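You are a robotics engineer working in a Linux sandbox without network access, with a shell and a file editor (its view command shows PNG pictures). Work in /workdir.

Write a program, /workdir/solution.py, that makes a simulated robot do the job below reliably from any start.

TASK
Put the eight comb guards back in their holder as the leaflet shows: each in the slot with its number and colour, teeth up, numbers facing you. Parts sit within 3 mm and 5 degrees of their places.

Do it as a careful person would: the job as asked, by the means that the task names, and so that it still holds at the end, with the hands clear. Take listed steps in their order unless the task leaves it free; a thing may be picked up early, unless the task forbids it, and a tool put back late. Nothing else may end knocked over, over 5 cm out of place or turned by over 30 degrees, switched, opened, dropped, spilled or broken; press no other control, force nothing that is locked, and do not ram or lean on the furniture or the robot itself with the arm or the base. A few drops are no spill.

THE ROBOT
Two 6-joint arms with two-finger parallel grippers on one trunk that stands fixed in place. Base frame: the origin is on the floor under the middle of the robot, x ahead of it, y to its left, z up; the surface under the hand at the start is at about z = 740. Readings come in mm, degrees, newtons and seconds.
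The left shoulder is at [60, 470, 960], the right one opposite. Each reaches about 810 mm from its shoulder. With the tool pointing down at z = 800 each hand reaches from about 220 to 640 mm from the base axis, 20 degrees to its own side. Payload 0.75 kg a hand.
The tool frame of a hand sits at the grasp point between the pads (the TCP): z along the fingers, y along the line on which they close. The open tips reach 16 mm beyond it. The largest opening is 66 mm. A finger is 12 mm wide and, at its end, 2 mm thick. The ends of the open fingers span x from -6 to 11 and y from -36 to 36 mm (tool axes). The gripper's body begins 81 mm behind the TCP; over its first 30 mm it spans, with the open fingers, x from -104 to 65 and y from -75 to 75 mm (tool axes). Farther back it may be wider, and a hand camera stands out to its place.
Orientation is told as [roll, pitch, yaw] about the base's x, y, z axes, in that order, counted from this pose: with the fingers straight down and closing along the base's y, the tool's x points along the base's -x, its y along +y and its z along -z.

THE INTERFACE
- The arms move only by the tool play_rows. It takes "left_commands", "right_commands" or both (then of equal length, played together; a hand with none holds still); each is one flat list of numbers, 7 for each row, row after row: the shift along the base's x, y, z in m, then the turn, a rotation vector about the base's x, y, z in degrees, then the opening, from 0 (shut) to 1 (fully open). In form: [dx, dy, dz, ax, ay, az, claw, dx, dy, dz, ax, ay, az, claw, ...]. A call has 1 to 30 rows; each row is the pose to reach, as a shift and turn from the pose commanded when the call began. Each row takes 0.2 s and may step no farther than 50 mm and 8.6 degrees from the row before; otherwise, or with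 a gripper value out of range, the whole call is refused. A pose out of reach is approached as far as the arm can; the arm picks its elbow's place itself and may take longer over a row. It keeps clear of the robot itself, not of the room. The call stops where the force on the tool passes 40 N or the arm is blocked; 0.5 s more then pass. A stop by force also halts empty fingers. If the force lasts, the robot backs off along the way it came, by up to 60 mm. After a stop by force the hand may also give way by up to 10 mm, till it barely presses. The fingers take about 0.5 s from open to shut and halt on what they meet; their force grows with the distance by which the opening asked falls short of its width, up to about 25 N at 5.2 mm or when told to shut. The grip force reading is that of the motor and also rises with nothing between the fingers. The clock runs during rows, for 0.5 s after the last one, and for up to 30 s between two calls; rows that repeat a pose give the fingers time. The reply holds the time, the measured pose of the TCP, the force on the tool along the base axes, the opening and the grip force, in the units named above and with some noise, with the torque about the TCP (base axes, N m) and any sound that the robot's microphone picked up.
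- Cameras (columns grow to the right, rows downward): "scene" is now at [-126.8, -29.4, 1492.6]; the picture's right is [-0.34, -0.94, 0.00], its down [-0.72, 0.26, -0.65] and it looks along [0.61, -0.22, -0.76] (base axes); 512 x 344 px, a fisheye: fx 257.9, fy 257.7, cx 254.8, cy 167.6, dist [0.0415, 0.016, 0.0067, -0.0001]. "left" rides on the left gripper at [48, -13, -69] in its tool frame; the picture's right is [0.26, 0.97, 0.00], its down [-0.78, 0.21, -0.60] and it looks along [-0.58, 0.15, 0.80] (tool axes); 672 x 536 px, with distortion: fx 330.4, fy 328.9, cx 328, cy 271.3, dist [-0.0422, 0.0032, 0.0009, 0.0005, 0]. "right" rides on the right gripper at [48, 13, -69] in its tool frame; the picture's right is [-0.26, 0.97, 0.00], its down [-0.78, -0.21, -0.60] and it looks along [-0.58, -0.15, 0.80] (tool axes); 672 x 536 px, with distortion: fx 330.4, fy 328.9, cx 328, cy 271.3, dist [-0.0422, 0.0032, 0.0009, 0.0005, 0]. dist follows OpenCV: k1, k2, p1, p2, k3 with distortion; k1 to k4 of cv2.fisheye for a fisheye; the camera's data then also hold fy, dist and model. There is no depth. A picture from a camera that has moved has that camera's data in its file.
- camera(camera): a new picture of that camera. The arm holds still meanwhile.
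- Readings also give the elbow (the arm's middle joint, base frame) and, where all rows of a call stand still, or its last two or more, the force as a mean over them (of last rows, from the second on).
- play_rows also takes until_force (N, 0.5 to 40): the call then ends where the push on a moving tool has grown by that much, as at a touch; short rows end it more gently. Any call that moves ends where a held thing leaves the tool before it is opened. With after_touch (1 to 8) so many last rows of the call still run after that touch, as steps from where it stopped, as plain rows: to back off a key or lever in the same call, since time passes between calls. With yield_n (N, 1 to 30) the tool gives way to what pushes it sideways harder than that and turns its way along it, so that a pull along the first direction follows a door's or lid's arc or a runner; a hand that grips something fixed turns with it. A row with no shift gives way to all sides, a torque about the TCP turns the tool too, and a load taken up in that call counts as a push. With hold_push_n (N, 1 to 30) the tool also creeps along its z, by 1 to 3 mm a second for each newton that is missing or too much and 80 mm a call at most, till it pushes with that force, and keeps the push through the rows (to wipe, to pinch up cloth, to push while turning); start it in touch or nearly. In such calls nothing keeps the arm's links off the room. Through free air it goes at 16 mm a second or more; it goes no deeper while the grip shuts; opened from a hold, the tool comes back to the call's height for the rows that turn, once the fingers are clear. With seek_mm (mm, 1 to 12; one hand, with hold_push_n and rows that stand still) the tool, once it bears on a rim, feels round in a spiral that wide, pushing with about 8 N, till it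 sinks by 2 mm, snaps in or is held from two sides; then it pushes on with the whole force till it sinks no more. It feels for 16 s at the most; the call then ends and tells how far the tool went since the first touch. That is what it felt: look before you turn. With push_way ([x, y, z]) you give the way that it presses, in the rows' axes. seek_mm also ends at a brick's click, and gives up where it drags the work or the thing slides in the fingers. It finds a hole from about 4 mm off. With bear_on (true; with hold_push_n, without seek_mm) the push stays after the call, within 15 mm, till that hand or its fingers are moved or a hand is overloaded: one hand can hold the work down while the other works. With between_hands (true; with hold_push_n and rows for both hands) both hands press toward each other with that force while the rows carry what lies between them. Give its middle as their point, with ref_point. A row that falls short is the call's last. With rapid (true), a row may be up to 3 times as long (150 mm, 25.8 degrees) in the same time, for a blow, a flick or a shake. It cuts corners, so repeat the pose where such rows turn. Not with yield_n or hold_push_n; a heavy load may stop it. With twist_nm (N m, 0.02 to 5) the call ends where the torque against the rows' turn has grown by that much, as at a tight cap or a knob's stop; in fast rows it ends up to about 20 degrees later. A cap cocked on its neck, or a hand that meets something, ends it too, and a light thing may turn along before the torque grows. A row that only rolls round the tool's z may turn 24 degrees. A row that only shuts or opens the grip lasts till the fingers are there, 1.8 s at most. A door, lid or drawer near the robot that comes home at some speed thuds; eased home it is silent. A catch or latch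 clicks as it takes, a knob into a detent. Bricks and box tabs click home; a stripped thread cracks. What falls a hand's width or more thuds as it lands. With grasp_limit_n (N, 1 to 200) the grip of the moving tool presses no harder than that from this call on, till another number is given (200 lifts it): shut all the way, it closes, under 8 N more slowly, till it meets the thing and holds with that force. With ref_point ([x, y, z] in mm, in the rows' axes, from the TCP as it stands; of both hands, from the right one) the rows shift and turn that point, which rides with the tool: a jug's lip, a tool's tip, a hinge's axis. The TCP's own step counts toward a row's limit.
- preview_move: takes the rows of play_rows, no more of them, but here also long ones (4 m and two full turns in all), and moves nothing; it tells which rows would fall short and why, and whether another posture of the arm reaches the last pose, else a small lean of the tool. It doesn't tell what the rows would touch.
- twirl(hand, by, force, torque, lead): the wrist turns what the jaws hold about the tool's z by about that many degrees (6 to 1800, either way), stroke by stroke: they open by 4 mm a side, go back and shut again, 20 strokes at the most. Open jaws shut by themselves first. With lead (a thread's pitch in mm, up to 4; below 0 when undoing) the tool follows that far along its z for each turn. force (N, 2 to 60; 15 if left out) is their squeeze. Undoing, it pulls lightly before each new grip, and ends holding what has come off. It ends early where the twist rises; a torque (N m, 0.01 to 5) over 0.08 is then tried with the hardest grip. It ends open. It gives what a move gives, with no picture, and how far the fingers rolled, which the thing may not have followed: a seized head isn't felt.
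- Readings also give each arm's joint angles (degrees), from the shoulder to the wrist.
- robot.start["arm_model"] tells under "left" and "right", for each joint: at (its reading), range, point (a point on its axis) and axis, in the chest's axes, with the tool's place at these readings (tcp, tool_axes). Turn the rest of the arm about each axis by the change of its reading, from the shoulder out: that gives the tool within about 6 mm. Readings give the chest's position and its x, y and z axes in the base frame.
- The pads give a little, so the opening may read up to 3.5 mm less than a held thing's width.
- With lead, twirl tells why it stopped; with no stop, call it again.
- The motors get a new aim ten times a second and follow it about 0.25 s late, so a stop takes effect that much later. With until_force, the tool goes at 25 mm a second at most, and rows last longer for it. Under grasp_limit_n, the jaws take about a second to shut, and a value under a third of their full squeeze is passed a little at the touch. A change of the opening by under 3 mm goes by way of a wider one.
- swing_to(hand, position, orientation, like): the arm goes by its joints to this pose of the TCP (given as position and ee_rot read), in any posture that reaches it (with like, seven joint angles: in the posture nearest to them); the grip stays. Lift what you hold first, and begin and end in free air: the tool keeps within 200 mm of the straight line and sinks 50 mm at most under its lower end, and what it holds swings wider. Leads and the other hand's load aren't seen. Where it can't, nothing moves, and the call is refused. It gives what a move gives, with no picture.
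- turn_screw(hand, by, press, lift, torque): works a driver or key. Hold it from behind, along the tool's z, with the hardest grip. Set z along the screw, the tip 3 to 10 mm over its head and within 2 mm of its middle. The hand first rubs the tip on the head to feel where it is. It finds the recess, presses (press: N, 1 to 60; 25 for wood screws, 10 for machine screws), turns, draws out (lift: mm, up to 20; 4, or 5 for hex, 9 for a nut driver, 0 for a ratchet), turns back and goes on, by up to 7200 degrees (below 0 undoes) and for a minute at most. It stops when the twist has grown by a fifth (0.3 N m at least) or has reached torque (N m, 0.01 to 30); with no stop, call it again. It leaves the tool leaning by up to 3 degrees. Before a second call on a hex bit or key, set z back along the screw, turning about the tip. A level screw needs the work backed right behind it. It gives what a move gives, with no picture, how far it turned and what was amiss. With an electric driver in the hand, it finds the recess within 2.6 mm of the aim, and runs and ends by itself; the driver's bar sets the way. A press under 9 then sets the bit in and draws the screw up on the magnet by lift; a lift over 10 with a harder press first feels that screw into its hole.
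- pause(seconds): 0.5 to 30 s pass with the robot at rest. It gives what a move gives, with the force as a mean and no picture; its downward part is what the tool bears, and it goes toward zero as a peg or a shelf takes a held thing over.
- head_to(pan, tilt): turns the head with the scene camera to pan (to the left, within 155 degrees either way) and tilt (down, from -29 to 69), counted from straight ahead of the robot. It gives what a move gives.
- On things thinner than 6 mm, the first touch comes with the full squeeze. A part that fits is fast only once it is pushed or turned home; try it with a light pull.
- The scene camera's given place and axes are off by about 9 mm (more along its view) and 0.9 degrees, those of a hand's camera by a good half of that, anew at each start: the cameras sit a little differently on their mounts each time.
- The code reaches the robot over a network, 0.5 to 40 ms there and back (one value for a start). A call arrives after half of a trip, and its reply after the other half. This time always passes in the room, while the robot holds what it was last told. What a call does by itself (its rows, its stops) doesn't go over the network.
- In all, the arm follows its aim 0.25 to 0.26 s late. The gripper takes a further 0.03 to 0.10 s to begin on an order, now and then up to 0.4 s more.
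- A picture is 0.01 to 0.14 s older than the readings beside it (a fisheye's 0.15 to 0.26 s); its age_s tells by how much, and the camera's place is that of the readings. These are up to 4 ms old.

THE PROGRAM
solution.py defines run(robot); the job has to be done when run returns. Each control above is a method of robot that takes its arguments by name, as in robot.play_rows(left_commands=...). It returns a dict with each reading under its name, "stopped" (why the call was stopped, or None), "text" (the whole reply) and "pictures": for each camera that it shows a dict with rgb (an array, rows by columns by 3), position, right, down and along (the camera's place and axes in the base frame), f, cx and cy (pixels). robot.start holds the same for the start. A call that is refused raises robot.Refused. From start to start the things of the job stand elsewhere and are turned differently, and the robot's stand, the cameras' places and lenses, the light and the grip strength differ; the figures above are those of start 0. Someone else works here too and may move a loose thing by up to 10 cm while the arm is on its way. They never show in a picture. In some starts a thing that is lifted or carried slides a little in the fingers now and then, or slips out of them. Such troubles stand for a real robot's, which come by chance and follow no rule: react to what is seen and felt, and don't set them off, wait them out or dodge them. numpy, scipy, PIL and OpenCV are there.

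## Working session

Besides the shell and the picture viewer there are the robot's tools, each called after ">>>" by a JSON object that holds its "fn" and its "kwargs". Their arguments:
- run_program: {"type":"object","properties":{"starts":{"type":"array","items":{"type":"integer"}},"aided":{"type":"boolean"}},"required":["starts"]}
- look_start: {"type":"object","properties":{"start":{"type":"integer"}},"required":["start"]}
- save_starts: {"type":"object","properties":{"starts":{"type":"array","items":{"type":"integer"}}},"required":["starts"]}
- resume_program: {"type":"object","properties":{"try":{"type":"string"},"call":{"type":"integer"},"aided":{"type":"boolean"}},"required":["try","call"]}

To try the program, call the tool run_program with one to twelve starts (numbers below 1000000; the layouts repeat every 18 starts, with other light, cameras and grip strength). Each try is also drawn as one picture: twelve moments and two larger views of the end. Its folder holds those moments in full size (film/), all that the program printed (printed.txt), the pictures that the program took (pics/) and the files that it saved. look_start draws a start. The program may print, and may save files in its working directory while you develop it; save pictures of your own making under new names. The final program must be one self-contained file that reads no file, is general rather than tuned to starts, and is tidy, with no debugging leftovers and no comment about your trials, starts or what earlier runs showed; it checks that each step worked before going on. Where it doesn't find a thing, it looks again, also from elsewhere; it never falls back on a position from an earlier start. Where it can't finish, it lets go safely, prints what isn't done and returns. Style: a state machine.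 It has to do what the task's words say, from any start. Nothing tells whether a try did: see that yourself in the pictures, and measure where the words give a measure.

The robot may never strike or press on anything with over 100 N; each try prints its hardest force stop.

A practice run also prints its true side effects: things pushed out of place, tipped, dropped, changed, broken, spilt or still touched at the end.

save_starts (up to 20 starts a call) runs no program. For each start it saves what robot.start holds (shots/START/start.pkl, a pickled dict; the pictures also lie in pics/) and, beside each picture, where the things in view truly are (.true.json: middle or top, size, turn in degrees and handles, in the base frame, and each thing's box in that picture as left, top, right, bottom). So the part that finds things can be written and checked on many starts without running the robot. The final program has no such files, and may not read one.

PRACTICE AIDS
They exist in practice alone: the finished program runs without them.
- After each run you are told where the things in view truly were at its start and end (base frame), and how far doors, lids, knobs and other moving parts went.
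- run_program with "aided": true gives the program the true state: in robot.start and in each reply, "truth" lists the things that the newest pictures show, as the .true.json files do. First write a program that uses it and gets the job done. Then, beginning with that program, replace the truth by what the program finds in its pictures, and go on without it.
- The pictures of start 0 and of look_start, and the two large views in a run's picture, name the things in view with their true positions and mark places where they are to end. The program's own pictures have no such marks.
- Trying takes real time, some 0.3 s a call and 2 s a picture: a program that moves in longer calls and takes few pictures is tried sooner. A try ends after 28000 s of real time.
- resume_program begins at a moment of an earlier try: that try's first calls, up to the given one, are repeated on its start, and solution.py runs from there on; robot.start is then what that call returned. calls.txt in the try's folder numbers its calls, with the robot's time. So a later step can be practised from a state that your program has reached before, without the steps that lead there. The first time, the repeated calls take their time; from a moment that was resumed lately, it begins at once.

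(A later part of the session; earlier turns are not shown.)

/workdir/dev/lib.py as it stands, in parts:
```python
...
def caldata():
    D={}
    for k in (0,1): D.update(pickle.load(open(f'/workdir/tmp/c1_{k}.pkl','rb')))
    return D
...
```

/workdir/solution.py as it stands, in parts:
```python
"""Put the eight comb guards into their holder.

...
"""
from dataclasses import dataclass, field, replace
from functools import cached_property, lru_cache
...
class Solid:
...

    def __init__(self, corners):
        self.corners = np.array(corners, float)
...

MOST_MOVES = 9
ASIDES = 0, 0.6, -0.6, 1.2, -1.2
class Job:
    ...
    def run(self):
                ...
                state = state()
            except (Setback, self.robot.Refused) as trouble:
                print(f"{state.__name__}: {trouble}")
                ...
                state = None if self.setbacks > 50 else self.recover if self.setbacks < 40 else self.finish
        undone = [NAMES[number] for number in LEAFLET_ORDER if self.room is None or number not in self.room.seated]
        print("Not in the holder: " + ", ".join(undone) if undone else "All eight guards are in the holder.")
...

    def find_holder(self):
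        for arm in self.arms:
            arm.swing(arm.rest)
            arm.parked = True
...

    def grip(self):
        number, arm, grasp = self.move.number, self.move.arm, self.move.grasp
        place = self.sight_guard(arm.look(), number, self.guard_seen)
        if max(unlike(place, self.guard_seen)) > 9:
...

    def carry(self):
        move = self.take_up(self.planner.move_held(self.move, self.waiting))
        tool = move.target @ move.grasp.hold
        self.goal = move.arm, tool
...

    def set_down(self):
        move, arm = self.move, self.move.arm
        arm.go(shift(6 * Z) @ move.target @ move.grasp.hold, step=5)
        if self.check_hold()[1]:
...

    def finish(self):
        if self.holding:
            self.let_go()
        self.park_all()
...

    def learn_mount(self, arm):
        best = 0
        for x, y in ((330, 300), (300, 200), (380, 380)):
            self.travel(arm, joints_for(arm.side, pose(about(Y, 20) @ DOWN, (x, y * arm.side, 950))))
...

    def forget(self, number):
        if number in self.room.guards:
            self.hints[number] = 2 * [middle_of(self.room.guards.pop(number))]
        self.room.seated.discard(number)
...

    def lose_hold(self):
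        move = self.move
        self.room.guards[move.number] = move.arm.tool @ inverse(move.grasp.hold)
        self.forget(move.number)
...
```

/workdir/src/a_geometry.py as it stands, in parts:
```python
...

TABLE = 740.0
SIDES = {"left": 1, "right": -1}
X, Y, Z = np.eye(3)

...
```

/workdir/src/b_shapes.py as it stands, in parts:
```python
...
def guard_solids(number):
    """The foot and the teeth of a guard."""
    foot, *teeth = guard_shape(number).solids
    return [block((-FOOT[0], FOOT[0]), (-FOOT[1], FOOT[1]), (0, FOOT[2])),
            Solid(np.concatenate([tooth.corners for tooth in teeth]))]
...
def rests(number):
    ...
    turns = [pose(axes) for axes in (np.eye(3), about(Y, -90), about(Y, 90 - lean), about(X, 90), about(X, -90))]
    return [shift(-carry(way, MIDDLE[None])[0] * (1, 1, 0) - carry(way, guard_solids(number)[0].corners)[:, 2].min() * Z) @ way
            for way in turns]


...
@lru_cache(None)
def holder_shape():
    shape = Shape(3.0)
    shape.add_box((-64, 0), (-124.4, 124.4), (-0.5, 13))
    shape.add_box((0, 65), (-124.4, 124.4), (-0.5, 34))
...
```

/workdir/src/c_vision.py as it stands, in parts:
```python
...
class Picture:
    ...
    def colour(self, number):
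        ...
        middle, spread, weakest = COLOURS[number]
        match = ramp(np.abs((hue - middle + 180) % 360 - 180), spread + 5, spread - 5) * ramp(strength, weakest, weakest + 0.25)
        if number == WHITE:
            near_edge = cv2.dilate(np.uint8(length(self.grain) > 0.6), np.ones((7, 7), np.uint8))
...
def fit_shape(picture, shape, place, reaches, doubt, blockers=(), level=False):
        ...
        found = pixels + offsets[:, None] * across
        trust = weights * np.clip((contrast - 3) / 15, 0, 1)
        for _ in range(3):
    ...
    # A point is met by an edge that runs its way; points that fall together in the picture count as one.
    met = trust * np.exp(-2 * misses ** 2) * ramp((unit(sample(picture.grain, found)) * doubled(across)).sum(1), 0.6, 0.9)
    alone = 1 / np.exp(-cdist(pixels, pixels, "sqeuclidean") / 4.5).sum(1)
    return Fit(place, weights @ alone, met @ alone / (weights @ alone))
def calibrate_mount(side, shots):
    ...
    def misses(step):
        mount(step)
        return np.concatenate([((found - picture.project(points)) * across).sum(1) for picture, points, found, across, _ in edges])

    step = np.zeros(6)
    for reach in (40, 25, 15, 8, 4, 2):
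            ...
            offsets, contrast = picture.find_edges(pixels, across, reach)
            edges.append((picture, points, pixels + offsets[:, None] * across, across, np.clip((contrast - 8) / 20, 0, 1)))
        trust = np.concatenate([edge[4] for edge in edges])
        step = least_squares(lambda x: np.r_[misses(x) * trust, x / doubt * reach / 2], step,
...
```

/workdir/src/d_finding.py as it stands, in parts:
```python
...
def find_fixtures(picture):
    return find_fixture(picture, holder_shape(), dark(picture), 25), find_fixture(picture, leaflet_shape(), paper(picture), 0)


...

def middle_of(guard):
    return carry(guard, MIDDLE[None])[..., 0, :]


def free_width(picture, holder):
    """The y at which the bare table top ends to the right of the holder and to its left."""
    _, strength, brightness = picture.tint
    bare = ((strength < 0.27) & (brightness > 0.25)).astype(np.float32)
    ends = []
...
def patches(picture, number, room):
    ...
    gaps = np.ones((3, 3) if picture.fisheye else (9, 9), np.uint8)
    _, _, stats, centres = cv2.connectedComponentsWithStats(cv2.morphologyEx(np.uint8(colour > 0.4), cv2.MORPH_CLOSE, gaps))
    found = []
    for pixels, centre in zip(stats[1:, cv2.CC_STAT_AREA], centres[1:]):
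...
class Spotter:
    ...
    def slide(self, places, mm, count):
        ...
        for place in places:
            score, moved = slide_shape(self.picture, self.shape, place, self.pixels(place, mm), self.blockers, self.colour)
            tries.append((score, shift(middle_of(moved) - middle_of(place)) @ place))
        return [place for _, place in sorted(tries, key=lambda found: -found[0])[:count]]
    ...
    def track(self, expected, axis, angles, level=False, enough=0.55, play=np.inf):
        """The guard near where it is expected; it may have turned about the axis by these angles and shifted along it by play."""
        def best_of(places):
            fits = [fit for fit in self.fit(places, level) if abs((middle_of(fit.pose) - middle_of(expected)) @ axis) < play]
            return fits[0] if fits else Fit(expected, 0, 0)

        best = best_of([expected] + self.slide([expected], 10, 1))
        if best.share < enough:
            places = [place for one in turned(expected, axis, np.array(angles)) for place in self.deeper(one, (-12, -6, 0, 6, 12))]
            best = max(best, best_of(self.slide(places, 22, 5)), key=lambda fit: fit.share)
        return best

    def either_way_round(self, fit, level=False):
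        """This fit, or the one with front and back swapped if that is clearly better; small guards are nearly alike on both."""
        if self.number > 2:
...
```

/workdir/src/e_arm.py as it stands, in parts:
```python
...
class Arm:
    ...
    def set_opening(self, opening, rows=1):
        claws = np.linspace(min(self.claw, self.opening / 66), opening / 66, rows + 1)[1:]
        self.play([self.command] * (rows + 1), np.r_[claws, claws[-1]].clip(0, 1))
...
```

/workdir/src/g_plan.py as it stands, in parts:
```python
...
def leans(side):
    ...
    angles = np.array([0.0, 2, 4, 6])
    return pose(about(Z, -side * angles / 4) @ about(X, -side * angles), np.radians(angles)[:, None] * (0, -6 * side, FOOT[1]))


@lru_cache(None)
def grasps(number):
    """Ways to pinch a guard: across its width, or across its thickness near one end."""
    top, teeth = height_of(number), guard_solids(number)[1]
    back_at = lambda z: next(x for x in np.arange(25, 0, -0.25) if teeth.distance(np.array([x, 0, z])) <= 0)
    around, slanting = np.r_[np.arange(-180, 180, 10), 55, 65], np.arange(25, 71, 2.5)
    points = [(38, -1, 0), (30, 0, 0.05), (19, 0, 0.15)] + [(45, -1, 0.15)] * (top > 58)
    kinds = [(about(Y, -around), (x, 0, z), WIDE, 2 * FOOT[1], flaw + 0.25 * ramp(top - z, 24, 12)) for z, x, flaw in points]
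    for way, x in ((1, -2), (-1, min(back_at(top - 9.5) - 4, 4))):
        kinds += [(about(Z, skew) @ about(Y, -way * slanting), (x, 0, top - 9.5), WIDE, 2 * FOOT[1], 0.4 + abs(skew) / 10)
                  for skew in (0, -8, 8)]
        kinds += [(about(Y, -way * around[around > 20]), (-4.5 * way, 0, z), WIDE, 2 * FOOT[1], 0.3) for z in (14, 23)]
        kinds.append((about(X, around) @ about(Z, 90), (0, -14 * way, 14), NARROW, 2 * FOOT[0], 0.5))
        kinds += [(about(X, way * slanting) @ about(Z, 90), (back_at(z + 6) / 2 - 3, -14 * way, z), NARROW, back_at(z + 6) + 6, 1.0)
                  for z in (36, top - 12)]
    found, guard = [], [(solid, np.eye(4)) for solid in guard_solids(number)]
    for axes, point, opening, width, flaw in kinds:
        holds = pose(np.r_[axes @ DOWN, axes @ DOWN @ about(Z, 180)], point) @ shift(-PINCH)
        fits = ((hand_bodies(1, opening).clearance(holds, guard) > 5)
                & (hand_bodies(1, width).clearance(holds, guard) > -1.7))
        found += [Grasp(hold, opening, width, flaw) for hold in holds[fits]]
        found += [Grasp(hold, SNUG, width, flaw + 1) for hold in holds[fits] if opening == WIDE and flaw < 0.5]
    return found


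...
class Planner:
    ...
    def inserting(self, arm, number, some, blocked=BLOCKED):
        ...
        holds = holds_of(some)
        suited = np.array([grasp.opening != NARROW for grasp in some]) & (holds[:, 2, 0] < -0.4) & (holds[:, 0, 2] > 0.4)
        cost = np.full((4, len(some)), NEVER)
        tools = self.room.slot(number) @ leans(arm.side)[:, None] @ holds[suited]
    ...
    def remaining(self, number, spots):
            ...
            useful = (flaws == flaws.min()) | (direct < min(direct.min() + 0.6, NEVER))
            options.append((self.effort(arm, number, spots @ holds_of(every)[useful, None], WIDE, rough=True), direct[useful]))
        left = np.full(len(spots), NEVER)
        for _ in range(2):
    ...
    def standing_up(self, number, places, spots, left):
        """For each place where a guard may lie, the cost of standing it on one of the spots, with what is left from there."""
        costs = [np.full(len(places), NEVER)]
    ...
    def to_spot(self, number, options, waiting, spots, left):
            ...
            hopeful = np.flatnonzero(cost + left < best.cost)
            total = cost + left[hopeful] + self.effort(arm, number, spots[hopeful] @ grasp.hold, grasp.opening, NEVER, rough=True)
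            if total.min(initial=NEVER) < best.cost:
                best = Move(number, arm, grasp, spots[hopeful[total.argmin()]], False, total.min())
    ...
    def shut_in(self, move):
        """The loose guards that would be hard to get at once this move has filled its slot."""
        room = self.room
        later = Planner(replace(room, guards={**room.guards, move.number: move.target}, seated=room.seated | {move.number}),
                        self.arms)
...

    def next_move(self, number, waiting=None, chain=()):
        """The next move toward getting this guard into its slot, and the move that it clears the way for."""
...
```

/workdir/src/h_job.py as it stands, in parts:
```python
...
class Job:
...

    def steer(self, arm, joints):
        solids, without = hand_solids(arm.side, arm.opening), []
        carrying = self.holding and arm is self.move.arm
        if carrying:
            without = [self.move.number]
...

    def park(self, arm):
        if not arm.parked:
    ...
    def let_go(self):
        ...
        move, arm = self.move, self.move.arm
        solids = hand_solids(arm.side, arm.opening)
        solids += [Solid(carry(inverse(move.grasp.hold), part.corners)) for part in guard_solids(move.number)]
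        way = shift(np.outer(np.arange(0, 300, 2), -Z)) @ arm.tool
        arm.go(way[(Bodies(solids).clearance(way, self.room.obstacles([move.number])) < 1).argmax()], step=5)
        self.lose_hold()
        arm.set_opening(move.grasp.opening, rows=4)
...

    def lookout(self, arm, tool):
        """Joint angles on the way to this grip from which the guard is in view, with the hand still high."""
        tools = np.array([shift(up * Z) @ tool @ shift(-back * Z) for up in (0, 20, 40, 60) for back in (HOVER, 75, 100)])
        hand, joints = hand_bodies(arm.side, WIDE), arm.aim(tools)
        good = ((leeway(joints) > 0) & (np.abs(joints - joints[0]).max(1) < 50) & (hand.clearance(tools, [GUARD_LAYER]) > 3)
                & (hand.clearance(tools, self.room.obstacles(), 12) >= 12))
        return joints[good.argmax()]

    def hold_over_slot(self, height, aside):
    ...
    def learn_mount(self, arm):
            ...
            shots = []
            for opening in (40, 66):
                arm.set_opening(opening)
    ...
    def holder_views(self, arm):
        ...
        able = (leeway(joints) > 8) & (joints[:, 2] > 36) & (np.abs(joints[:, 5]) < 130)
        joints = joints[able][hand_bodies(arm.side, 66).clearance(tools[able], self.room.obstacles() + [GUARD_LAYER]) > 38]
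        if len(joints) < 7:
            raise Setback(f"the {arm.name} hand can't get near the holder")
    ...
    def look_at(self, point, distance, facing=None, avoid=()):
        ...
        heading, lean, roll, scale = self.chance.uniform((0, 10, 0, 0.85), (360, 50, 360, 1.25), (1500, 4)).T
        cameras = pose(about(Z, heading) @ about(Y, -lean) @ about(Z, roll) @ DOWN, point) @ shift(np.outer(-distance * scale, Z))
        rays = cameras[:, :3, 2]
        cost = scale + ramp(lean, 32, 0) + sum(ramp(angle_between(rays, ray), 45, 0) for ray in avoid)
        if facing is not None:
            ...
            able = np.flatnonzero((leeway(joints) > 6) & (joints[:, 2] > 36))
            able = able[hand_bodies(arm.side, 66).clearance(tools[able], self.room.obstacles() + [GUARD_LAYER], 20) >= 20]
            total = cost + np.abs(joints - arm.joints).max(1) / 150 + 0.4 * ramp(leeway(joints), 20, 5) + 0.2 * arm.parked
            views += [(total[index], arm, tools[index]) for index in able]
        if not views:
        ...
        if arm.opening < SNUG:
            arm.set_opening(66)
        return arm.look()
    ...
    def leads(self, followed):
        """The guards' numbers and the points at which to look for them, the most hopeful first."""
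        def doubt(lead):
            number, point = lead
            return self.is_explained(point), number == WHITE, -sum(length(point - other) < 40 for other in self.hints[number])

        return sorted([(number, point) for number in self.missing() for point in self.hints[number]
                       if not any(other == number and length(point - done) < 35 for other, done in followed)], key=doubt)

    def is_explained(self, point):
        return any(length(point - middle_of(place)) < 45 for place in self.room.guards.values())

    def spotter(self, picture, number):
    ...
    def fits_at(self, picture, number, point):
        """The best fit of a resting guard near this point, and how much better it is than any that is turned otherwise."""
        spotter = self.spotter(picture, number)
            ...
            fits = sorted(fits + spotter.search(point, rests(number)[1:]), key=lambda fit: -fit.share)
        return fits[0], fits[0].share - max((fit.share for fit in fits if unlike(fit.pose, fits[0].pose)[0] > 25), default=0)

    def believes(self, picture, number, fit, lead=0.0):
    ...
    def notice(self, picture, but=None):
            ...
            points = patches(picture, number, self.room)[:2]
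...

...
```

```bash
cd /workdir; cp -r src tmp/src_before_tidy; cat > tmp/e9.py <<'EOF'
import sys; sys.path.insert(0,'/workdir/tmp')
from ed import *
sub(B,'''    foot, *teeth = guard_shape(number).solids
''','''    teeth = guard_shape(number).solids[1:]
''')
sub(B,'''    return [shift(-carry(way, MIDDLE[None])[0] * (1, 1, 0) - carry(way, guard_solids(number)[0].corners)[:, 2].min() * Z) @ way
            for way in turns]
''','''    foot = guard_solids(number)[0].corners
    return [shift(-middle_of(way) * (1, 1, 0) - carry(way, foot)[:, 2].min() * Z) @ way for way in turns]
''')
sub(D,'''def middle_of(guard):
    return carry(guard, MIDDLE[None])[..., 0, :]


''','')
sub(B,'''@lru_cache(None)
def guard_shape(number):
''','''def middle_of(guard):
    return carry(guard, MIDDLE[None])[..., 0, :]


@lru_cache(None)
def guard_shape(number):
    """A foot with the number plate and eight teeth; they grow taller and deeper with the number."""
''')
sub(B,'''def holder_shape():
''','''def holder_shape():
    """Two steps, each with four labels and four slots."""
''')
sub(C,'''        match = ramp(np.abs((hue - middle + 180) % 360 - 180), spread + 5, spread - 5) * ramp(strength, weakest, weakest + 0.25)
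''','''        off_hue = np.abs((hue - middle + 180) % 360 - 180)
        match = ramp(off_hue, spread + 5, spread - 5) * ramp(strength, weakest, weakest + 0.25)
''')
sub(C,'''    met = trust * np.exp(-2 * misses ** 2) * ramp((unit(sample(picture.grain, found)) * doubled(across)).sum(1), 0.6, 0.9)
''','''    aligned = (unit(sample(picture.grain, found)) * doubled(across)).sum(1)
    met = trust * np.exp(-2 * misses ** 2) * ramp(aligned, 0.6, 0.9)
''')
sub(C,'''        return np.concatenate([((found - picture.project(points)) * across).sum(1) for picture, points, found, across, _ in edges])
''','''        return np.concatenate([((found - picture.project(points)) * across).sum(1)
                               for picture, points, found, across, _ in edges])
''')
sub(C,'''            edges.append((picture, points, pixels + offsets[:, None] * across, across, np.clip((contrast - 8) / 20, 0, 1)))
''','''            edges.append((picture, points, pixels + offsets[:, None] * across, across, ramp(contrast, 8, 28)))
''')
sub(C,'weights * np.clip((contrast - 3) / 15, 0, 1)','weights * ramp(contrast, 3, 18)')
sub(D,'''    return find_fixture(picture, holder_shape(), dark(picture), 25), find_fixture(picture, leaflet_shape(), paper(picture), 0)
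''','''    return (find_fixture(picture, holder_shape(), dark(picture), 25),
            find_fixture(picture, leaflet_shape(), paper(picture), 0))
''')
sub(D,'''    _, _, stats, centres = cv2.connectedComponentsWithStats(cv2.morphologyEx(np.uint8(colour > 0.4), cv2.MORPH_CLOSE, gaps))
''','''    mask = cv2.morphologyEx(np.uint8(colour > 0.4), cv2.MORPH_CLOSE, gaps)
    _, _, stats, centres = cv2.connectedComponentsWithStats(mask)
''')
sub(D,'''            score, moved = slide_shape(self.picture, self.shape, place, self.pixels(place, mm), self.blockers, self.colour)
''','''            reach = self.pixels(place, mm)
            score, moved = slide_shape(self.picture, self.shape, place, reach, self.blockers, self.colour)
''')
sub(D,'''        """The guard near where it is expected; it may have turned about the axis by these angles and shifted along it by play."""
''','''        """The guard near where it is expected.

        It may have turned about the axis by these angles, and shifted along it by play.
        """
''')
sub(D,'''            fits = [fit for fit in self.fit(places, level) if abs((middle_of(fit.pose) - middle_of(expected)) @ axis) < play]
''','''            fits = [fit for fit in self.fit(places, level)
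                    if abs((middle_of(fit.pose) - middle_of(expected)) @ axis) < play]
''')
sub(D,'''            places = [place for one in turned(expected, axis, np.array(angles)) for place in self.deeper(one, (-12, -6, 0, 6, 12))]
''','''            places = [place for one in turned(expected, axis, np.array(angles))
                      for place in self.deeper(one, (-12, -6, 0, 6, 12))]
''')
sub(D,'''"""This fit, or the one with front and back swapped if that is clearly better; small guards are nearly alike on both."""''',
 '''"""This fit, or the one with front and back swapped if that is clearly better: small guards look much alike."""''')
sub(G,'''    return pose(about(Z, -side * angles / 4) @ about(X, -side * angles), np.radians(angles)[:, None] * (0, -6 * side, FOOT[1]))
''','''    axes = about(Z, -side * angles / 4) @ about(X, -side * angles)
    return pose(axes, np.radians(angles)[:, None] * (0, -6 * side, FOOT[1]))
''')
between(G,'''    top, teeth = height_of(number), guard_solids(number)[1]
''','''    found, guard = []''','''    top, teeth = height_of(number), guard_solids(number)[1]
    thickness, width = 2 * FOOT[:2]

    def back_at(z):
        return next(x for x in np.arange(25, 0, -0.25) if teeth.distance(np.array([x, 0, z])) <= 0)

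    # Each kind is the turns of the hand, the point pinched, the opening, the width pinched and its flaw.
    around, slanting = np.r_[np.arange(-180, 180, 10), 55, 65], np.arange(25, 71, 2.5)
    points = [(38, -1, 0), (30, 0, 0.05), (19, 0, 0.15)] + [(45, -1, 0.15)] * (top > 58)
    kinds = [(about(Y, -around), (x, 0, z), WIDE, width, flaw + 0.25 * ramp(top - z, 24, 12)) for z, x, flaw in points]
    for way, x in ((1, -2), (-1, min(back_at(top - 9.5) - 4, 4))):
        for skew in (0, -8, 8):
            axes = about(Z, skew) @ about(Y, -way * slanting)
            kinds.append((axes, (x, 0, top - 9.5), WIDE, width, 0.4 + abs(skew) / 10))
        for z in (14, 23):
            kinds.append((about(Y, -way * around[around > 20]), (-4.5 * way, 0, z), WIDE, width, 0.3))
        kinds.append((about(X, around) @ about(Z, 90), (0, -14 * way, 14), NARROW, thickness, 0.5))
        for z in (36, top - 12):
            axes = about(X, way * slanting) @ about(Z, 90)
            kinds.append((axes, (back_at(z + 6) / 2 - 3, -14 * way, z), NARROW, back_at(z + 6) + 6, 1.0))
''')
sub(G,'''    for axes, point, opening, width, flaw in kinds:''','''    for axes, point, opening, shut, flaw in kinds:''')
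sub(G,'''(hand_bodies(1, width).clearance''','''(hand_bodies(1, shut).clearance''')
sub(G,'''Grasp(hold, opening, width, flaw)''','''Grasp(hold, opening, shut, flaw)''')
sub(G,'''Grasp(hold, SNUG, width, flaw + 1)''','''Grasp(hold, SNUG, shut, flaw + 1)''')
sub(G,'''        suited = np.array([grasp.opening != NARROW for grasp in some]) & (holds[:, 2, 0] < -0.4) & (holds[:, 0, 2] > 0.4)
''','''        across = np.array([grasp.opening != NARROW for grasp in some])
        suited = across & (holds[:, 2, 0] < -0.4) & (holds[:, 0, 2] > 0.4)
''')
sub(G,'''            options.append((self.effort(arm, number, spots @ holds_of(every)[useful, None], WIDE, rough=True), direct[useful]))
''','''            tools = spots @ holds_of(every)[useful, None]
            options.append((self.effort(arm, number, tools, WIDE, rough=True), direct[useful]))
''')
sub(G,'''"""For each place where a guard may lie, the cost of standing it on one of the spots, with what is left from there."""''',
 '''"""For each place where a guard may lie, the cost of standing it on a spot, with what is left from there."""''')
sub(G,'''            total = cost + left[hopeful] + self.effort(arm, number, spots[hopeful] @ grasp.hold, grasp.opening, NEVER, rough=True)
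''','''            tools = spots[hopeful] @ grasp.hold
            total = cost + left[hopeful] + self.effort(arm, number, tools, grasp.opening, NEVER, rough=True)
''')
between(G,'''        room = self.room
        later = Planner''','''    def next_move''','''        def least_cost(planner, other):
            return min(planner.picking(arm, other, blocked=0).min() for arm in self.arms)

        room = self.room
        filled = replace(room, guards={**room.guards, move.number: move.target}, seated=room.seated | {move.number})
        return [other for other in room.loose - {move.number}
                if length(room.guards[other][:3, 3] - move.target[:3, 3]) < 280
                and least_cost(Planner(filled, self.arms), other) > least_cost(self, other) + 0.7]

''')
between(J,'''    def steer(self''','''    def park(self''','''    def carries(self, arm):
        return self.holding and arm is self.move.arm

    def load(self, arm):
        """The hand with the guard that it may hold, and all that they must not touch."""
        solids = hand_solids(arm.side, arm.opening)
        if not self.carries(arm):
            return Bodies(solids), self.room.obstacles()
        held = [Solid(carry(inverse(self.move.grasp.hold), part.corners)) for part in guard_solids(self.move.number)]
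        return Bodies(solids + held), self.room.obstacles([self.move.number])

    def steer(self, arm, joints):
        stops = [arm.joints] + find_way(arm, joints, *self.load(arm), keep_high=not self.carries(arm))
        arm.follow(np.concatenate([joint_steps(start, end) for start, end in zip(stops, stops[1:])]))

''')
sub(J,'''        carrying = self.holding and arm is self.move.arm
        if carrying and''','''        carrying = self.carries(arm)
        if carrying and''')
sub(J,'''        solids = hand_solids(arm.side, arm.opening)
        solids += [Solid(carry(inverse(move.grasp.hold), part.corners)) for part in guard_solids(move.number)]
        way = shift(np.outer(np.arange(0, 300, 2), -Z)) @ arm.tool
        arm.go(way[(Bodies(solids).clearance(way, self.room.obstacles([move.number])) < 1).argmax()], step=5)
''','''        bodies, obstacles = self.load(arm)
        way = shift(np.outer(np.arange(0, 300, 2), -Z)) @ arm.tool
        arm.go(way[(bodies.clearance(way, obstacles) < 1).argmax()], step=5)
''')
sub(J,'''        tools = np.array([shift(up * Z) @ tool @ shift(-back * Z) for up in (0, 20, 40, 60) for back in (HOVER, 75, 100)])
''','''        tools = np.array([shift(up * Z) @ tool @ shift(-back * Z)
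                          for up, back in product((0, 20, 40, 60), (HOVER, 75, 100))])
''')
sub(J,'''        good = ((leeway(joints) > 0) & (np.abs(joints - joints[0]).max(1) < 50) & (hand.clearance(tools, [GUARD_LAYER]) > 3)
                & (hand.clearance(tools, self.room.obstacles(), 12) >= 12))
        return joints[good.argmax()]
''','''        able = (leeway(joints) > 0) & (np.abs(joints - joints[0]).max(1) < 50)
        free = (hand.clearance(tools, [GUARD_LAYER]) > 3) & (hand.clearance(tools, self.room.obstacles(), 12) >= 12)
        return joints[(able & free).argmax()]
''')
sub(J,'''        joints = joints[able][hand_bodies(arm.side, 66).clearance(tools[able], self.room.obstacles() + [GUARD_LAYER]) > 38]
''','''        joints = joints[able][self.headroom(arm, tools[able], 60) > 38]
''')
sub(J,'''    def lookout(self''','''    def headroom(self, arm, tools, enough):
        """How far the open hand stays from things, and from any guard that may stand on the table unseen."""
        return hand_bodies(arm.side, OPEN).clearance(tools, self.room.obstacles() + [GUARD_LAYER], enough)

    def lookout(self''')
sub(J,'''        cameras = pose(about(Z, heading) @ about(Y, -lean) @ about(Z, roll) @ DOWN, point) @ shift(np.outer(-distance * scale, Z))
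''','''        cameras = pose(about(Z, heading) @ about(Y, -lean) @ about(Z, roll) @ DOWN, point)
        cameras = cameras @ shift(np.outer(-distance * scale, Z))
''')
sub(J,'''            able = able[hand_bodies(arm.side, 66).clearance(tools[able], self.room.obstacles() + [GUARD_LAYER], 20) >= 20]
            total = cost + np.abs(joints - arm.joints).max(1) / 150 + 0.4 * ramp(leeway(joints), 20, 5) + 0.2 * arm.parked
''','''            able = able[self.headroom(arm, tools[able], 20) >= 20]
            way = np.abs(joints - arm.joints).max(1)
            total = cost + way / 150 + 0.4 * ramp(leeway(joints), 20, 5) + 0.2 * arm.parked
''')
sub(J,'arm.set_opening(66)','arm.set_opening(OPEN)')
sub(J,'for opening in (40, 66):','for opening in (40, OPEN):')
sub(E,'self.opening / 66), opening / 66','self.opening / OPEN), opening / OPEN')
sub(A,'''TABLE = 740.0
''','''TABLE = 740.0
OPEN = 66
''')
between(J,'''        def doubt(lead):''','''    def is_explained''','''        def doubt(lead):
            number, point = lead
            support = sum(length(point - other) < 40 for other in self.hints[number])
            return self.is_explained(point), number == WHITE, -support

        fresh = [(number, point) for number in self.missing() for point in self.hints[number]
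                 if not any(other == number and length(point - done) < 35 for other, done in followed)]
        return sorted(fresh, key=doubt)

''')
sub(J,'''"""The best fit of a resting guard near this point, and how much better it is than any that is turned otherwise."""''',
 '''"""The best fit of a resting guard near this point, and its lead over any that is turned otherwise."""''')
sub(J,'''        return fits[0], fits[0].share - max((fit.share for fit in fits if unlike(fit.pose, fits[0].pose)[0] > 25), default=0)
''','''        rivals = [fit.share for fit in fits if unlike(fit.pose, fits[0].pose)[0] > 25]
        return fits[0], fits[0].share - max(rivals, default=0)
''')
between(J,'''        for number in self.missing() if picture is not None else ():''','''    def examine''','''        for number in self.missing() if picture is not None else ():
            eye, points = picture.camera[:3, 3], patches(picture, number, self.room)[:2]
            self.hints[number] += [point for point in points if length(point - eye) < 480]
            for point in points if number != but else ():
                in_plain_view = length(point - eye) < 270 and picture.shows(picture.project(point[None]), 60)[0]
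                if (in_plain_view and not self.is_explained(point)
                        and self.believes(picture, number, *self.fits_at(picture, number, point))):
                    break

''')
sub(J,'''            if self.believes(picture, number, fit, lead) or (fit.share < FAINT and (not near or self.is_explained(point))):
                return
''','''            nothing_there = fit.share < FAINT and (not near or self.is_explained(point))
            if self.believes(picture, number, fit, lead) or nothing_there:
                return
''')
sub(J,'''                leaning = self.spotter(picture, number).search_anyhow(point, [place for place, _ in self.guesses[number]])
''','''                guesses = [place for place, _ in self.guesses[number]]
                leaning = self.spotter(picture, number).search_anyhow(point, guesses)
''')
EOF
python tmp/e9.py; python tmp/lint.py
cat > tmp/same.py <<'EOF'
import glob,numpy as np
def load(d):
    g={'__name__':'m'}; exec(''.join(open(f).read() for f in sorted(glob.glob(d+'/*.py'))),g); return g
import sys,types; sys.modules['m']=types.ModuleType('m')
a,b=load('tmp/src_before_tidy'),load('src')
for n in range(8):
    A,B=a['grasps'](n),b['grasps'](n); assert len(A)==len(B)
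    assert all(np.allclose(x.hold,y.hold) and (x.opening,x.width,x.flaw)==(y.opening,y.width,y.flaw) for x,y in zip(A,B))
    assert np.allclose(a['rests'](n),b['rests'](n))
assert np.allclose(a['leans'](1),b['leans'](1)); print('same')
EOF
python tmp/same.py
```

```text
once: []
attr never read: set()
lines 1974 over 120: 0
same
```

```bash
cd /workdir; cat > tmp/e10.py <<'EOF'
import sys; sys.path.insert(0,'/workdir/tmp')
from ed import *
between(A,'"""Put the eight','from dataclasses','''"""Put the eight comb guards into their holder, the back row first, as the leaflet shows.

Guards and holder are found by fitting their shapes to the edges in the pictures. A guard that can't go straight
into its slot is first stood on the table, turned so that it can. The state machine is the class Job at the end.

Lengths are in mm and angles in degrees; a pose is a 4 x 4 matrix.
"""
''')
between(J,'MOST_MOVES = 9','    def __init__','''MOST_MOVES, MOST_SETBACKS = 9, 40
# How far behind the middle of its slot a guard is aimed, at the first attempt and at each later one.
ASIDES = 0, 0.6, -0.6, 1.2, -1.2


class Job:
    """The state machine. Each state is a method that returns the next state, or None at the end.

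    once        find_holder > calibrate
    each move   overview > (search) > choose > approach > grip > carry
                  to the table: set_down > release
                  to the slot:  line_up > lower > release, or back_out > carry
    at the end  choose > inspect > finish
    A setback in any state leads to recover.
    """

''')
between(J,'''            except (Setback, self.robot.Refused)''','''        undone = ''','''            except (Setback, ValueError, self.robot.Refused) as trouble:
                print(f"{state.__name__}: {trouble}")
                self.setbacks += 1
                if self.setbacks > MOST_SETBACKS + 10:
                    break
                state = self.recover if self.setbacks < MOST_SETBACKS else self.finish
''')
sub(J,'''    def find_holder(self):
''','''    def find_holder(self):
        """Take the arms out of the view and find the holder and the leaflet, turning the head if need be."""
''')
sub(J,'''    def grip(self):
''','''    def grip(self):
        """Correct by a last look, shut the fingers, lift, and see that the guard has come along."""
''')
sub(J,'''    def carry(self):
''','''    def carry(self):
        """Take the guard to just over its target; plan anew if it has slid in the fingers."""
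''')
sub(J,'''    def set_down(self):
''','''    def set_down(self):
        """Lower the guard till the table holds the hand up."""
''')
sub(J,'''    def finish(self):
''','''    def finish(self):
        """Leave the hands empty and clear of everything."""
''')
sub(J,'''    def learn_mount(self, arm):
''','''    def learn_mount(self, arm):
        """Find the camera's pose on the hand from how it sees the fingers against the table."""
''')
sub(J,'''    def forget(self, number):
''','''    def forget(self, number):
        """Count a guard as missing; it is looked for first where it was."""
''')
sub(J,'''    def lose_hold(self):
''','''    def lose_hold(self):
        """Count the guard as missing, and look for it first on the table under the hand."""
''')
EOF
python tmp/e10.py; python tmp/lint.py; sh dev/mk.sh dev/log.py; python -c "import ast;ast.parse(open('/workdir/solution.py').read())"; grep -c DROP solution.py
```

```text
once: []
attr never read: set()
lines 1996 over 120: 0
0
```

>>> {"fn": "run_program", "kwargs": {"starts": [136,137,138,139,140,141,142,143,144,145,146,147]}}

```text
start 136: the program ran to its end; ended at 980 s after 467 calls; force stops 0; side effects: none; picture: runs/026_start136/film.png
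truly, at the start (base frame, mm): yellow comb guard middle [502.0, -281.0, 766.0], turned -92.0 degrees; teal comb guard middle [666.0, 267.0, 767.0], turned 138.0 degrees; pink comb guard middle [427.0, -408.0, 768.0], turned -81.0 degrees; green comb guard middle [657.0, 146.0, 769.0], turned -102.0 degrees; orange comb guard middle [321.0, 108.0, 770.0], turned 168.0 degrees; blue comb guard middle [531.0, -384.0, 771.0], turned -178.0 degrees; red comb guard middle [400.0, -18.0, 772.0], turned 156.0 degrees; white comb guard middle [530.0, -199.0, 773.0], turned 133.0 degrees
truly, at the end (base frame, mm): yellow comb guard middle [572.0, 70.0, 780.0], turned -90.0 degrees; teal comb guard middle [572.0, 10.0, 781.0], turned -90.0 degrees; pink comb guard middle [572.0, -50.0, 782.0], turned -90.0 degrees; green comb guard middle [573.0, -110.0, 783.0], turned -90.0 degrees; orange comb guard middle [640.0, 70.0, 804.0], turned -90.0 degrees; blue comb guard middle [642.0, 10.0, 805.0], turned -91.0 degrees; red comb guard middle [644.0, -50.0, 806.0], turned -90.0 degrees; white comb guard middle [645.0, -110.0, 807.0], turned -89.0 degrees
All eight guards are in the holder.
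cpu 78

start 137: the program ran to its end; ended at 875 s after 409 calls; force stops 0; side effects: none; picture: runs/026_start137/film.png
truly, at the start (base frame, mm): yellow comb guard middle [563.0, -171.0, 766.0], turned 53.0 degrees; teal comb guard middle [337.0, 31.0, 767.0], turned 100.0 degrees; pink comb guard middle [505.0, -258.0, 768.0], turned -71.0 degrees; green comb guard middle [435.0, 170.0, 769.0], turned -77.0 degrees; orange comb guard middle [420.0, 371.0, 770.0], turned -125.0 degrees; blue comb guard middle [457.0, -358.0, 771.0], turned 112.0 degrees; red comb guard middle [632.0, 74.0, 772.0], turned -100.0 degrees; white comb guard middle [459.0, -179.0, 773.0], turned 64.0 degrees
truly, at the end (base frame, mm): yellow comb guard middle [522.0, 120.0, 780.0], turned -90.0 degrees; teal comb guard middle [522.0, 60.0, 781.0], turned -90.0 degrees; pink comb guard middle [522.0, 0.0, 782.0], turned -90.0 degrees; green comb guard middle [523.0, -60.0, 783.0], turned -90.0 degrees; orange comb guard middle [590.0, 120.0, 804.0], turned -90.0 degrees; blue comb guard middle [591.0, 60.0, 805.0], turned -90.0 degrees; red comb guard middle [594.0, 0.0, 806.0], turned -90.0 degrees; white comb guard middle [595.0, -60.0, 807.0], turned -90.0 degrees
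All eight guards are in the holder.
cpu 77

start 138: the program ran to its end; ended at 914 s after 433 calls; force stops 0; side effects: none; picture: runs/026_start138/film.png
truly, at the start (base frame, mm): yellow comb guard middle [452.0, -345.0, 766.0], turned 69.0 degrees; teal comb guard middle [655.0, 50.0, 767.0], turned 65.0 degrees; pink comb guard middle [399.0, 61.0, 768.0], turned 95.0 degrees; green comb guard middle [407.0, 248.0, 769.0], turned -101.0 degrees; orange comb guard middle [428.0, 414.0, 770.0], turned 120.0 degrees; blue comb guard middle [581.0, -163.0, 771.0], turned 70.0 degrees; red comb guard middle [345.0, 126.0, 772.0], turned -43.0 degrees; white comb guard middle [345.0, 5.0, 773.0], turned 39.0 degrees
truly, at the end (base frame, mm): yellow comb guard middle [522.0, 120.0, 780.0], turned -90.0 degrees; teal comb guard middle [522.0, 60.0, 781.0], turned -90.0 degrees; pink comb guard middle [522.0, 0.0, 782.0], turned -90.0 degrees; green comb guard middle [523.0, -60.0, 783.0], turned -90.0 degrees; orange comb guard middle [590.0, 120.0, 804.0], turned -90.0 degrees; blue comb guard middle [591.0, 60.0, 805.0], turned -90.0 degrees; red comb guard middle [593.0, 0.0, 806.0], turned -90.0 degrees; white comb guard middle [595.0, -60.0, 807.0], turned -90.0 degrees
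All eight guards are in the holder.
cpu 72

start 139: the program ran to its end; ended at 815 s after 389 calls; force stops 0; side effects: none; picture: runs/026_start139/film.png
truly, at the start (base frame, mm): yellow comb guard middle [533.0, -333.0, 766.0], turned -178.0 degrees; teal comb guard middle [626.0, 202.0, 767.0], turned -135.0 degrees; pink comb guard middle [432.0, -57.0, 768.0], turned 128.0 degrees; green comb guard middle [375.0, 39.0, 769.0], turned -40.0 degrees; orange comb guard middle [541.0, 396.0, 770.0], turned 85.0 degrees; blue comb guard middle [644.0, 79.0, 771.0], turned -177.0 degrees; red comb guard middle [320.0, 312.0, 772.0], turned -3.0 degrees; white comb guard middle [277.0, -172.0, 773.0], turned 116.0 degrees
truly, at the end (base frame, mm): yellow comb guard middle [522.0, 120.0, 780.0], turned -90.0 degrees; teal comb guard middle [522.0, 60.0, 781.0], turned -90.0 degrees; pink comb guard middle [522.0, 0.0, 782.0], turned -89.0 degrees; green comb guard middle [523.0, -60.0, 783.0], turned -90.0 degrees; orange comb guard middle [590.0, 120.0, 804.0], turned -90.0 degrees; blue comb guard middle [592.0, 60.0, 805.0], turned -90.0 degrees; red comb guard middle [594.0, 0.0, 806.0], turned -90.0 degrees; white comb guard middle [595.0, -60.0, 807.0], turned -90.0 degrees
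All eight guards are in the holder.
cpu 64

start 140: the program ran to its end; ended at 894 s after 435 calls; force stops 0; side effects: none; picture: runs/026_start140/film.png
truly, at the start (base frame, mm): yellow comb guard middle [461.0, -230.0, 766.0], turned 31.0 degrees; teal comb guard middle [682.0, 360.0, 767.0], turned -90.0 degrees; pink comb guard middle [622.0, -333.0, 768.0], turned -177.0 degrees; green comb guard middle [373.0, 373.0, 769.0], turned 171.0 degrees; orange comb guard middle [645.0, 237.0, 770.0], turned 55.0 degrees; blue comb guard middle [340.0, 42.0, 771.0], turned 62.0 degrees; red comb guard middle [339.0, 159.0, 772.0], turned -166.0 degrees; white comb guard middle [380.0, -212.0, 773.0], turned 154.0 degrees
truly, at the end (base frame, mm): yellow comb guard middle [522.0, 120.0, 780.0], turned -90.0 degrees; teal comb guard middle [522.0, 60.0, 781.0], turned -90.0 degrees; pink comb guard middle [522.0, 0.0, 782.0], turned -90.0 degrees; green comb guard middle [523.0, -60.0, 783.0], turned -90.0 degrees; orange comb guard middle [590.0, 120.0, 804.0], turned -90.0 degrees; blue comb guard middle [591.0, 60.0, 805.0], turned -90.0 degrees; red comb guard middle [593.0, 0.0, 806.0], turned -90.0 degrees; white comb guard middle [595.0, -60.0, 807.0], turned -90.0 degrees
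All eight guards are in the holder.
cpu 77

start 141: the program ran to its end; ended at 902 s after 428 calls; force stops 0; side effects: none; picture: runs/026_start141/film.png
truly, at the start (base frame, mm): yellow comb guard middle [406.0, -120.0, 766.0], turned -78.0 degrees; teal comb guard middle [517.0, 312.0, 767.0], turned 68.0 degrees; pink comb guard middle [510.0, -170.0, 768.0], turned -130.0 degrees; green comb guard middle [522.0, 429.0, 769.0], turned 53.0 degrees; orange comb guard middle [385.0, 53.0, 770.0], turned 119.0 degrees; blue comb guard middle [414.0, -191.0, 771.0], turned -28.0 degrees; red comb guard middle [419.0, -16.0, 772.0], turned 74.0 degrees; white comb guard middle [455.0, -387.0, 773.0], turned 164.0 degrees
truly, at the end (base frame, mm): yellow comb guard middle [522.0, 120.0, 780.0], turned -90.0 degrees; teal comb guard middle [522.0, 60.0, 781.0], turned -90.0 degrees; pink comb guard middle [522.0, 0.0, 782.0], turned -90.0 degrees; green comb guard middle [523.0, -60.0, 783.0], turned -90.0 degrees; orange comb guard middle [590.0, 120.0, 804.0], turned -90.0 degrees; blue comb guard middle [591.0, 60.0, 805.0], turned -90.0 degrees; red comb guard middle [593.0, 0.0, 806.0], turned -90.0 degrees; white comb guard middle [595.0, -60.0, 807.0], turned -90.0 degrees
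All eight guards are in the holder.
cpu 80

start 142: the program ran to its end; ended at 941 s after 427 calls; force stops 0; side effects: none; picture: runs/026_start142/film.png
truly, at the start (base frame, mm): yellow comb guard middle [538.0, -291.0, 766.0], turned -37.0 degrees; teal comb guard middle [583.0, 500.0, 767.0], turned 84.0 degrees; pink comb guard middle [412.0, -221.0, 768.0], turned -103.0 degrees; green comb guard middle [586.0, 368.0, 769.0], turned -145.0 degrees; orange comb guard middle [389.0, 336.0, 770.0], turned 157.0 degrees; blue comb guard middle [546.0, -125.0, 771.0], turned 16.0 degrees; red comb guard middle [348.0, 63.0, 772.0], turned 1.0 degrees; white comb guard middle [422.0, -149.0, 773.0], turned 148.0 degrees
truly, at the end (base frame, mm): yellow comb guard middle [522.0, 120.0, 780.0], turned -90.0 degrees; teal comb guard middle [522.0, 60.0, 781.0], turned -90.0 degrees; pink comb guard middle [522.0, 0.0, 782.0], turned -90.0 degrees; green comb guard middle [523.0, -60.0, 783.0], turned -90.0 degrees; orange comb guard middle [590.0, 120.0, 804.0], turned -90.0 degrees; blue comb guard middle [591.0, 60.0, 805.0], turned -90.0 degrees; red comb guard middle [594.0, 0.0, 806.0], turned -90.0 degrees; white comb guard middle [595.0, -60.0, 807.0], turned -90.0 degrees
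All eight guards are in the holder.
cpu 86

start 143: the program ran to its end; ended at 847 s after 392 calls; force stops 0; side effects: none; picture: runs/026_start143/film.png
truly, at the start (base frame, mm): yellow comb guard middle [543.0, -187.0, 766.0], turned -14.0 degrees; teal comb guard middle [379.0, -74.0, 767.0], turned -148.0 degrees; pink comb guard middle [462.0, -283.0, 768.0], turned -106.0 degrees; green comb guard middle [645.0, 193.0, 769.0], turned -153.0 degrees; orange comb guard middle [438.0, 37.0, 770.0], turned 75.0 degrees; blue comb guard middle [328.0, -13.0, 771.0], turned 123.0 degrees; red comb guard middle [686.0, 343.0, 772.0], turned -139.0 degrees; white comb guard middle [448.0, -103.0, 773.0], turned 89.0 degrees
truly, at the end (base frame, mm): yellow comb guard middle [522.0, 120.0, 780.0], turned -90.0 degrees; teal comb guard middle [522.0, 60.0, 781.0], turned -90.0 degrees; pink comb guard middle [522.0, 0.0, 782.0], turned -90.0 degrees; green comb guard middle [523.0, -60.0, 783.0], turned -90.0 degrees; orange comb guard middle [590.0, 120.0, 804.0], turned -90.0 degrees; blue comb guard middle [592.0, 60.0, 805.0], turned -90.0 degrees; red comb guard middle [594.0, 0.0, 806.0], turned -90.0 degrees; white comb guard middle [595.0, -60.0, 807.0], turned -90.0 degrees
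All eight guards are in the holder.
cpu 75

start 144: the program ran to its end; ended at 1088 s after 482 calls; force stops 0; side effects: none; picture: runs/026_start144/film.png
truly, at the start (base frame, mm): yellow comb guard middle [574.0, -305.0, 766.0], turned -16.0 degrees; teal comb guard middle [456.0, 79.0, 767.0], turned 6.0 degrees; pink comb guard middle [314.0, -321.0, 768.0], turned -149.0 degrees; green comb guard middle [581.0, 391.0, 769.0], turned 17.0 degrees; orange comb guard middle [620.0, 301.0, 770.0], turned -90.0 degrees; blue comb guard middle [488.0, -177.0, 771.0], turned -101.0 degrees; red comb guard middle [454.0, 407.0, 772.0], turned 67.0 degrees; white comb guard middle [385.0, 53.0, 773.0], turned -36.0 degrees
truly, at the end (base frame, mm): yellow comb guard middle [522.0, 121.0, 780.0], turned -90.0 degrees; teal comb guard middle [522.0, 61.0, 781.0], turned -90.0 degrees; pink comb guard middle [522.0, 0.0, 782.0], turned -90.0 degrees; green comb guard middle [523.0, -60.0, 783.0], turned -90.0 degrees; orange comb guard middle [590.0, 120.0, 804.0], turned -90.0 degrees; blue comb guard middle [591.0, 61.0, 805.0], turned -90.0 degrees; red comb guard middle [593.0, 0.0, 806.0], turned -90.0 degrees; white comb guard middle [595.0, -60.0, 807.0], turned -90.0 degrees
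All eight guards are in the holder.
cpu 154

start 145: the program ran to its end; ended at 899 s after 440 calls; force stops 0; side effects: none; picture: runs/026_start145/film.png
truly, at the start (base frame, mm): yellow comb guard middle [373.0, -71.0, 766.0], turned -57.0 degrees; teal comb guard middle [423.0, 54.0, 767.0], turned 57.0 degrees; pink comb guard middle [548.0, -338.0, 768.0], turned 120.0 degrees; green comb guard middle [628.0, 266.0, 769.0], turned -56.0 degrees; orange comb guard middle [728.0, 285.0, 770.0], turned -123.0 degrees; blue comb guard middle [417.0, 154.0, 771.0], turned -75.0 degrees; red comb guard middle [293.0, 113.0, 772.0], turned -154.0 degrees; white comb guard middle [509.0, -188.0, 773.0], turned 88.0 degrees
truly, at the end (base frame, mm): yellow comb guard middle [522.0, 120.0, 780.0], turned -90.0 degrees; teal comb guard middle [522.0, 60.0, 781.0], turned -90.0 degrees; pink comb guard middle [522.0, 0.0, 782.0], turned -90.0 degrees; green comb guard middle [523.0, -60.0, 783.0], turned -90.0 degrees; orange comb guard middle [590.0, 120.0, 804.0], turned -90.0 degrees; blue comb guard middle [591.0, 60.0, 805.0], turned -90.0 degrees; red comb guard middle [594.0, 0.0, 806.0], turned -90.0 degrees; white comb guard middle [595.0, -60.0, 807.0], turned -90.0 degrees
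All eight guards are in the holder.
cpu 73

start 146: the program ran to its end; ended at 874 s after 414 calls; force stops 0; side effects: none; picture: runs/026_start146/film.png
truly, at the start (base frame, mm): yellow comb guard middle [468.0, -245.0, 766.0], turned 106.0 degrees; teal comb guard middle [426.0, 15.0, 767.0], turned -156.0 degrees; pink comb guard middle [700.0, -266.0, 768.0], turned -5.0 degrees; green comb guard middle [599.0, 288.0, 769.0], turned 65.0 degrees; orange comb guard middle [450.0, 340.0, 770.0], turned 106.0 degrees; blue comb guard middle [346.0, -193.0, 771.0], turned 108.0 degrees; red comb guard middle [401.0, 136.0, 772.0], turned -33.0 degrees; white comb guard middle [362.0, -397.0, 773.0], turned 88.0 degrees
truly, at the end (base frame, mm): yellow comb guard middle [522.0, 120.0, 780.0], turned -90.0 degrees; teal comb guard middle [522.0, 60.0, 781.0], turned -90.0 degrees; pink comb guard middle [522.0, 0.0, 782.0], turned -90.0 degrees; green comb guard middle [523.0, -60.0, 783.0], turned -90.0 degrees; orange comb guard middle [590.0, 120.0, 804.0], turned -90.0 degrees; blue comb guard middle [592.0, 60.0, 805.0], turned -90.0 degrees; red comb guard middle [593.0, 0.0, 806.0], turned -90.0 degrees; white comb guard middle [595.0, -60.0, 807.0], turned -90.0 degrees
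All eight guards are in the holder.
cpu 75

start 147: the program ran to its end; ended at 831 s after 382 calls; force stops 0; side effects: none; picture: runs/026_start147/film.png
truly, at the start (base frame, mm): yellow comb guard middle [556.0, -159.0, 766.0], turned 80.0 degrees; teal comb guard middle [269.0, 197.0, 767.0], turned 104.0 degrees; pink comb guard middle [359.0, -94.0, 768.0], turned 52.0 degrees; green comb guard middle [412.0, 68.0, 769.0], turned 165.0 degrees; orange comb guard middle [497.0, 329.0, 770.0], turned 142.0 degrees; blue comb guard middle [656.0, -157.0, 771.0], turned 97.0 degrees; red comb guard middle [430.0, -43.0, 772.0], turned 151.0 degrees; white comb guard middle [416.0, -258.0, 773.0], turned -172.0 degrees
truly, at the end (base frame, mm): yellow comb guard middle [522.0, 121.0, 780.0], turned -90.0 degrees; teal comb guard middle [522.0, 60.0, 781.0], turned -90.0 degrees; pink comb guard middle [522.0, 0.0, 782.0], turned -89.0 degrees; green comb guard middle [523.0, -60.0, 783.0], turned -90.0 degrees; orange comb guard middle [590.0, 121.0, 804.0], turned -90.0 degrees; blue comb guard middle [592.0, 60.0, 805.0], turned -90.0 degrees; red comb guard middle [593.0, 1.0, 806.0], turned -90.0 degrees; white comb guard middle [595.0, -60.0, 807.0], turned -90.0 degrees
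All eight guards are in the holder.
cpu 69
```

```bash
cd /workdir; export OMP_NUM_THREADS=1; python tmp/m2.py 026 | cut -c1-230; for d in runs/026_*; do echo -n "$(basename $d) backouts $(grep -c ' back_out ->' $d/trace.txt) forget $(grep -c forget $d/trace.txt) anyhow $(grep -c anyhow $d/trace.txt) moves $(grep -c '== choose approach' $d/trace.txt) overs $(grep -c ' over (' $d/trace.txt) searchcalls "; grep ' search ->\| calibrate ->' $d/trace.txt | awk '{printf "%s ",$1}'; echo; done
```

```text
136 8 [] ['308:6/3'] [] []
137 8 [] ['194:5/3', '278:3/5'] [] []
138 8 [] ['276:9/4', '429:0/8'] [] []
139 8 [] ['280:9/3', '355:1/10'] [] []
140 8 [] ['292:10/4', '316:7/4', '369:1/11'] [] []
141 8 [] ['289:4/5'] [] []
142 8 [] ['286:11/4'] [] []
143 8 [] ['329:1/10'] [] []
144 7 [] ['339:10/3'] [] []
145 8 [] ['274:3/5'] [] []
146 8 [] ['273:3/5', '312:12/6'] [] []
147 8 [] [] [] []
026_start136 backouts 0 forget 0 anyhow 0 moves 15 overs 30 searchcalls 53 72 
026_start137 backouts 0 forget 0 anyhow 0 moves 12 overs 31 searchcalls 53 78 
026_start138 backouts 1 forget 0 anyhow 0 moves 13 overs 32 searchcalls 53 76 
026_start139 backouts 0 forget 0 anyhow 0 moves 12 overs 26 searchcalls 51 78 
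026_start140 backouts 1 forget 0 anyhow 0 moves 13 overs 34 searchcalls 52 79 
026_start141 backouts 0 forget 0 anyhow 0 moves 13 overs 29 searchcalls 52 82 
026_start142 backouts 0 forget 0 anyhow 1 moves 13 overs 27 searchcalls 52 78 
026_start143 backouts 0 forget 0 anyhow 0 moves 12 overs 27 searchcalls 54 77 
026_start144 backouts 0 forget 1 anyhow 3 moves 13 overs 30 searchcalls 53 125 137 
026_start145 backouts 0 forget 0 anyhow 0 moves 14 overs 30 searchcalls 52 73 
026_start146 backouts 0 forget 0 anyhow 0 moves 13 overs 27 searchcalls 51 74 
026_start147 backouts 0 forget 0 anyhow 0 moves 11 overs 28 searchcalls 53 82 
```

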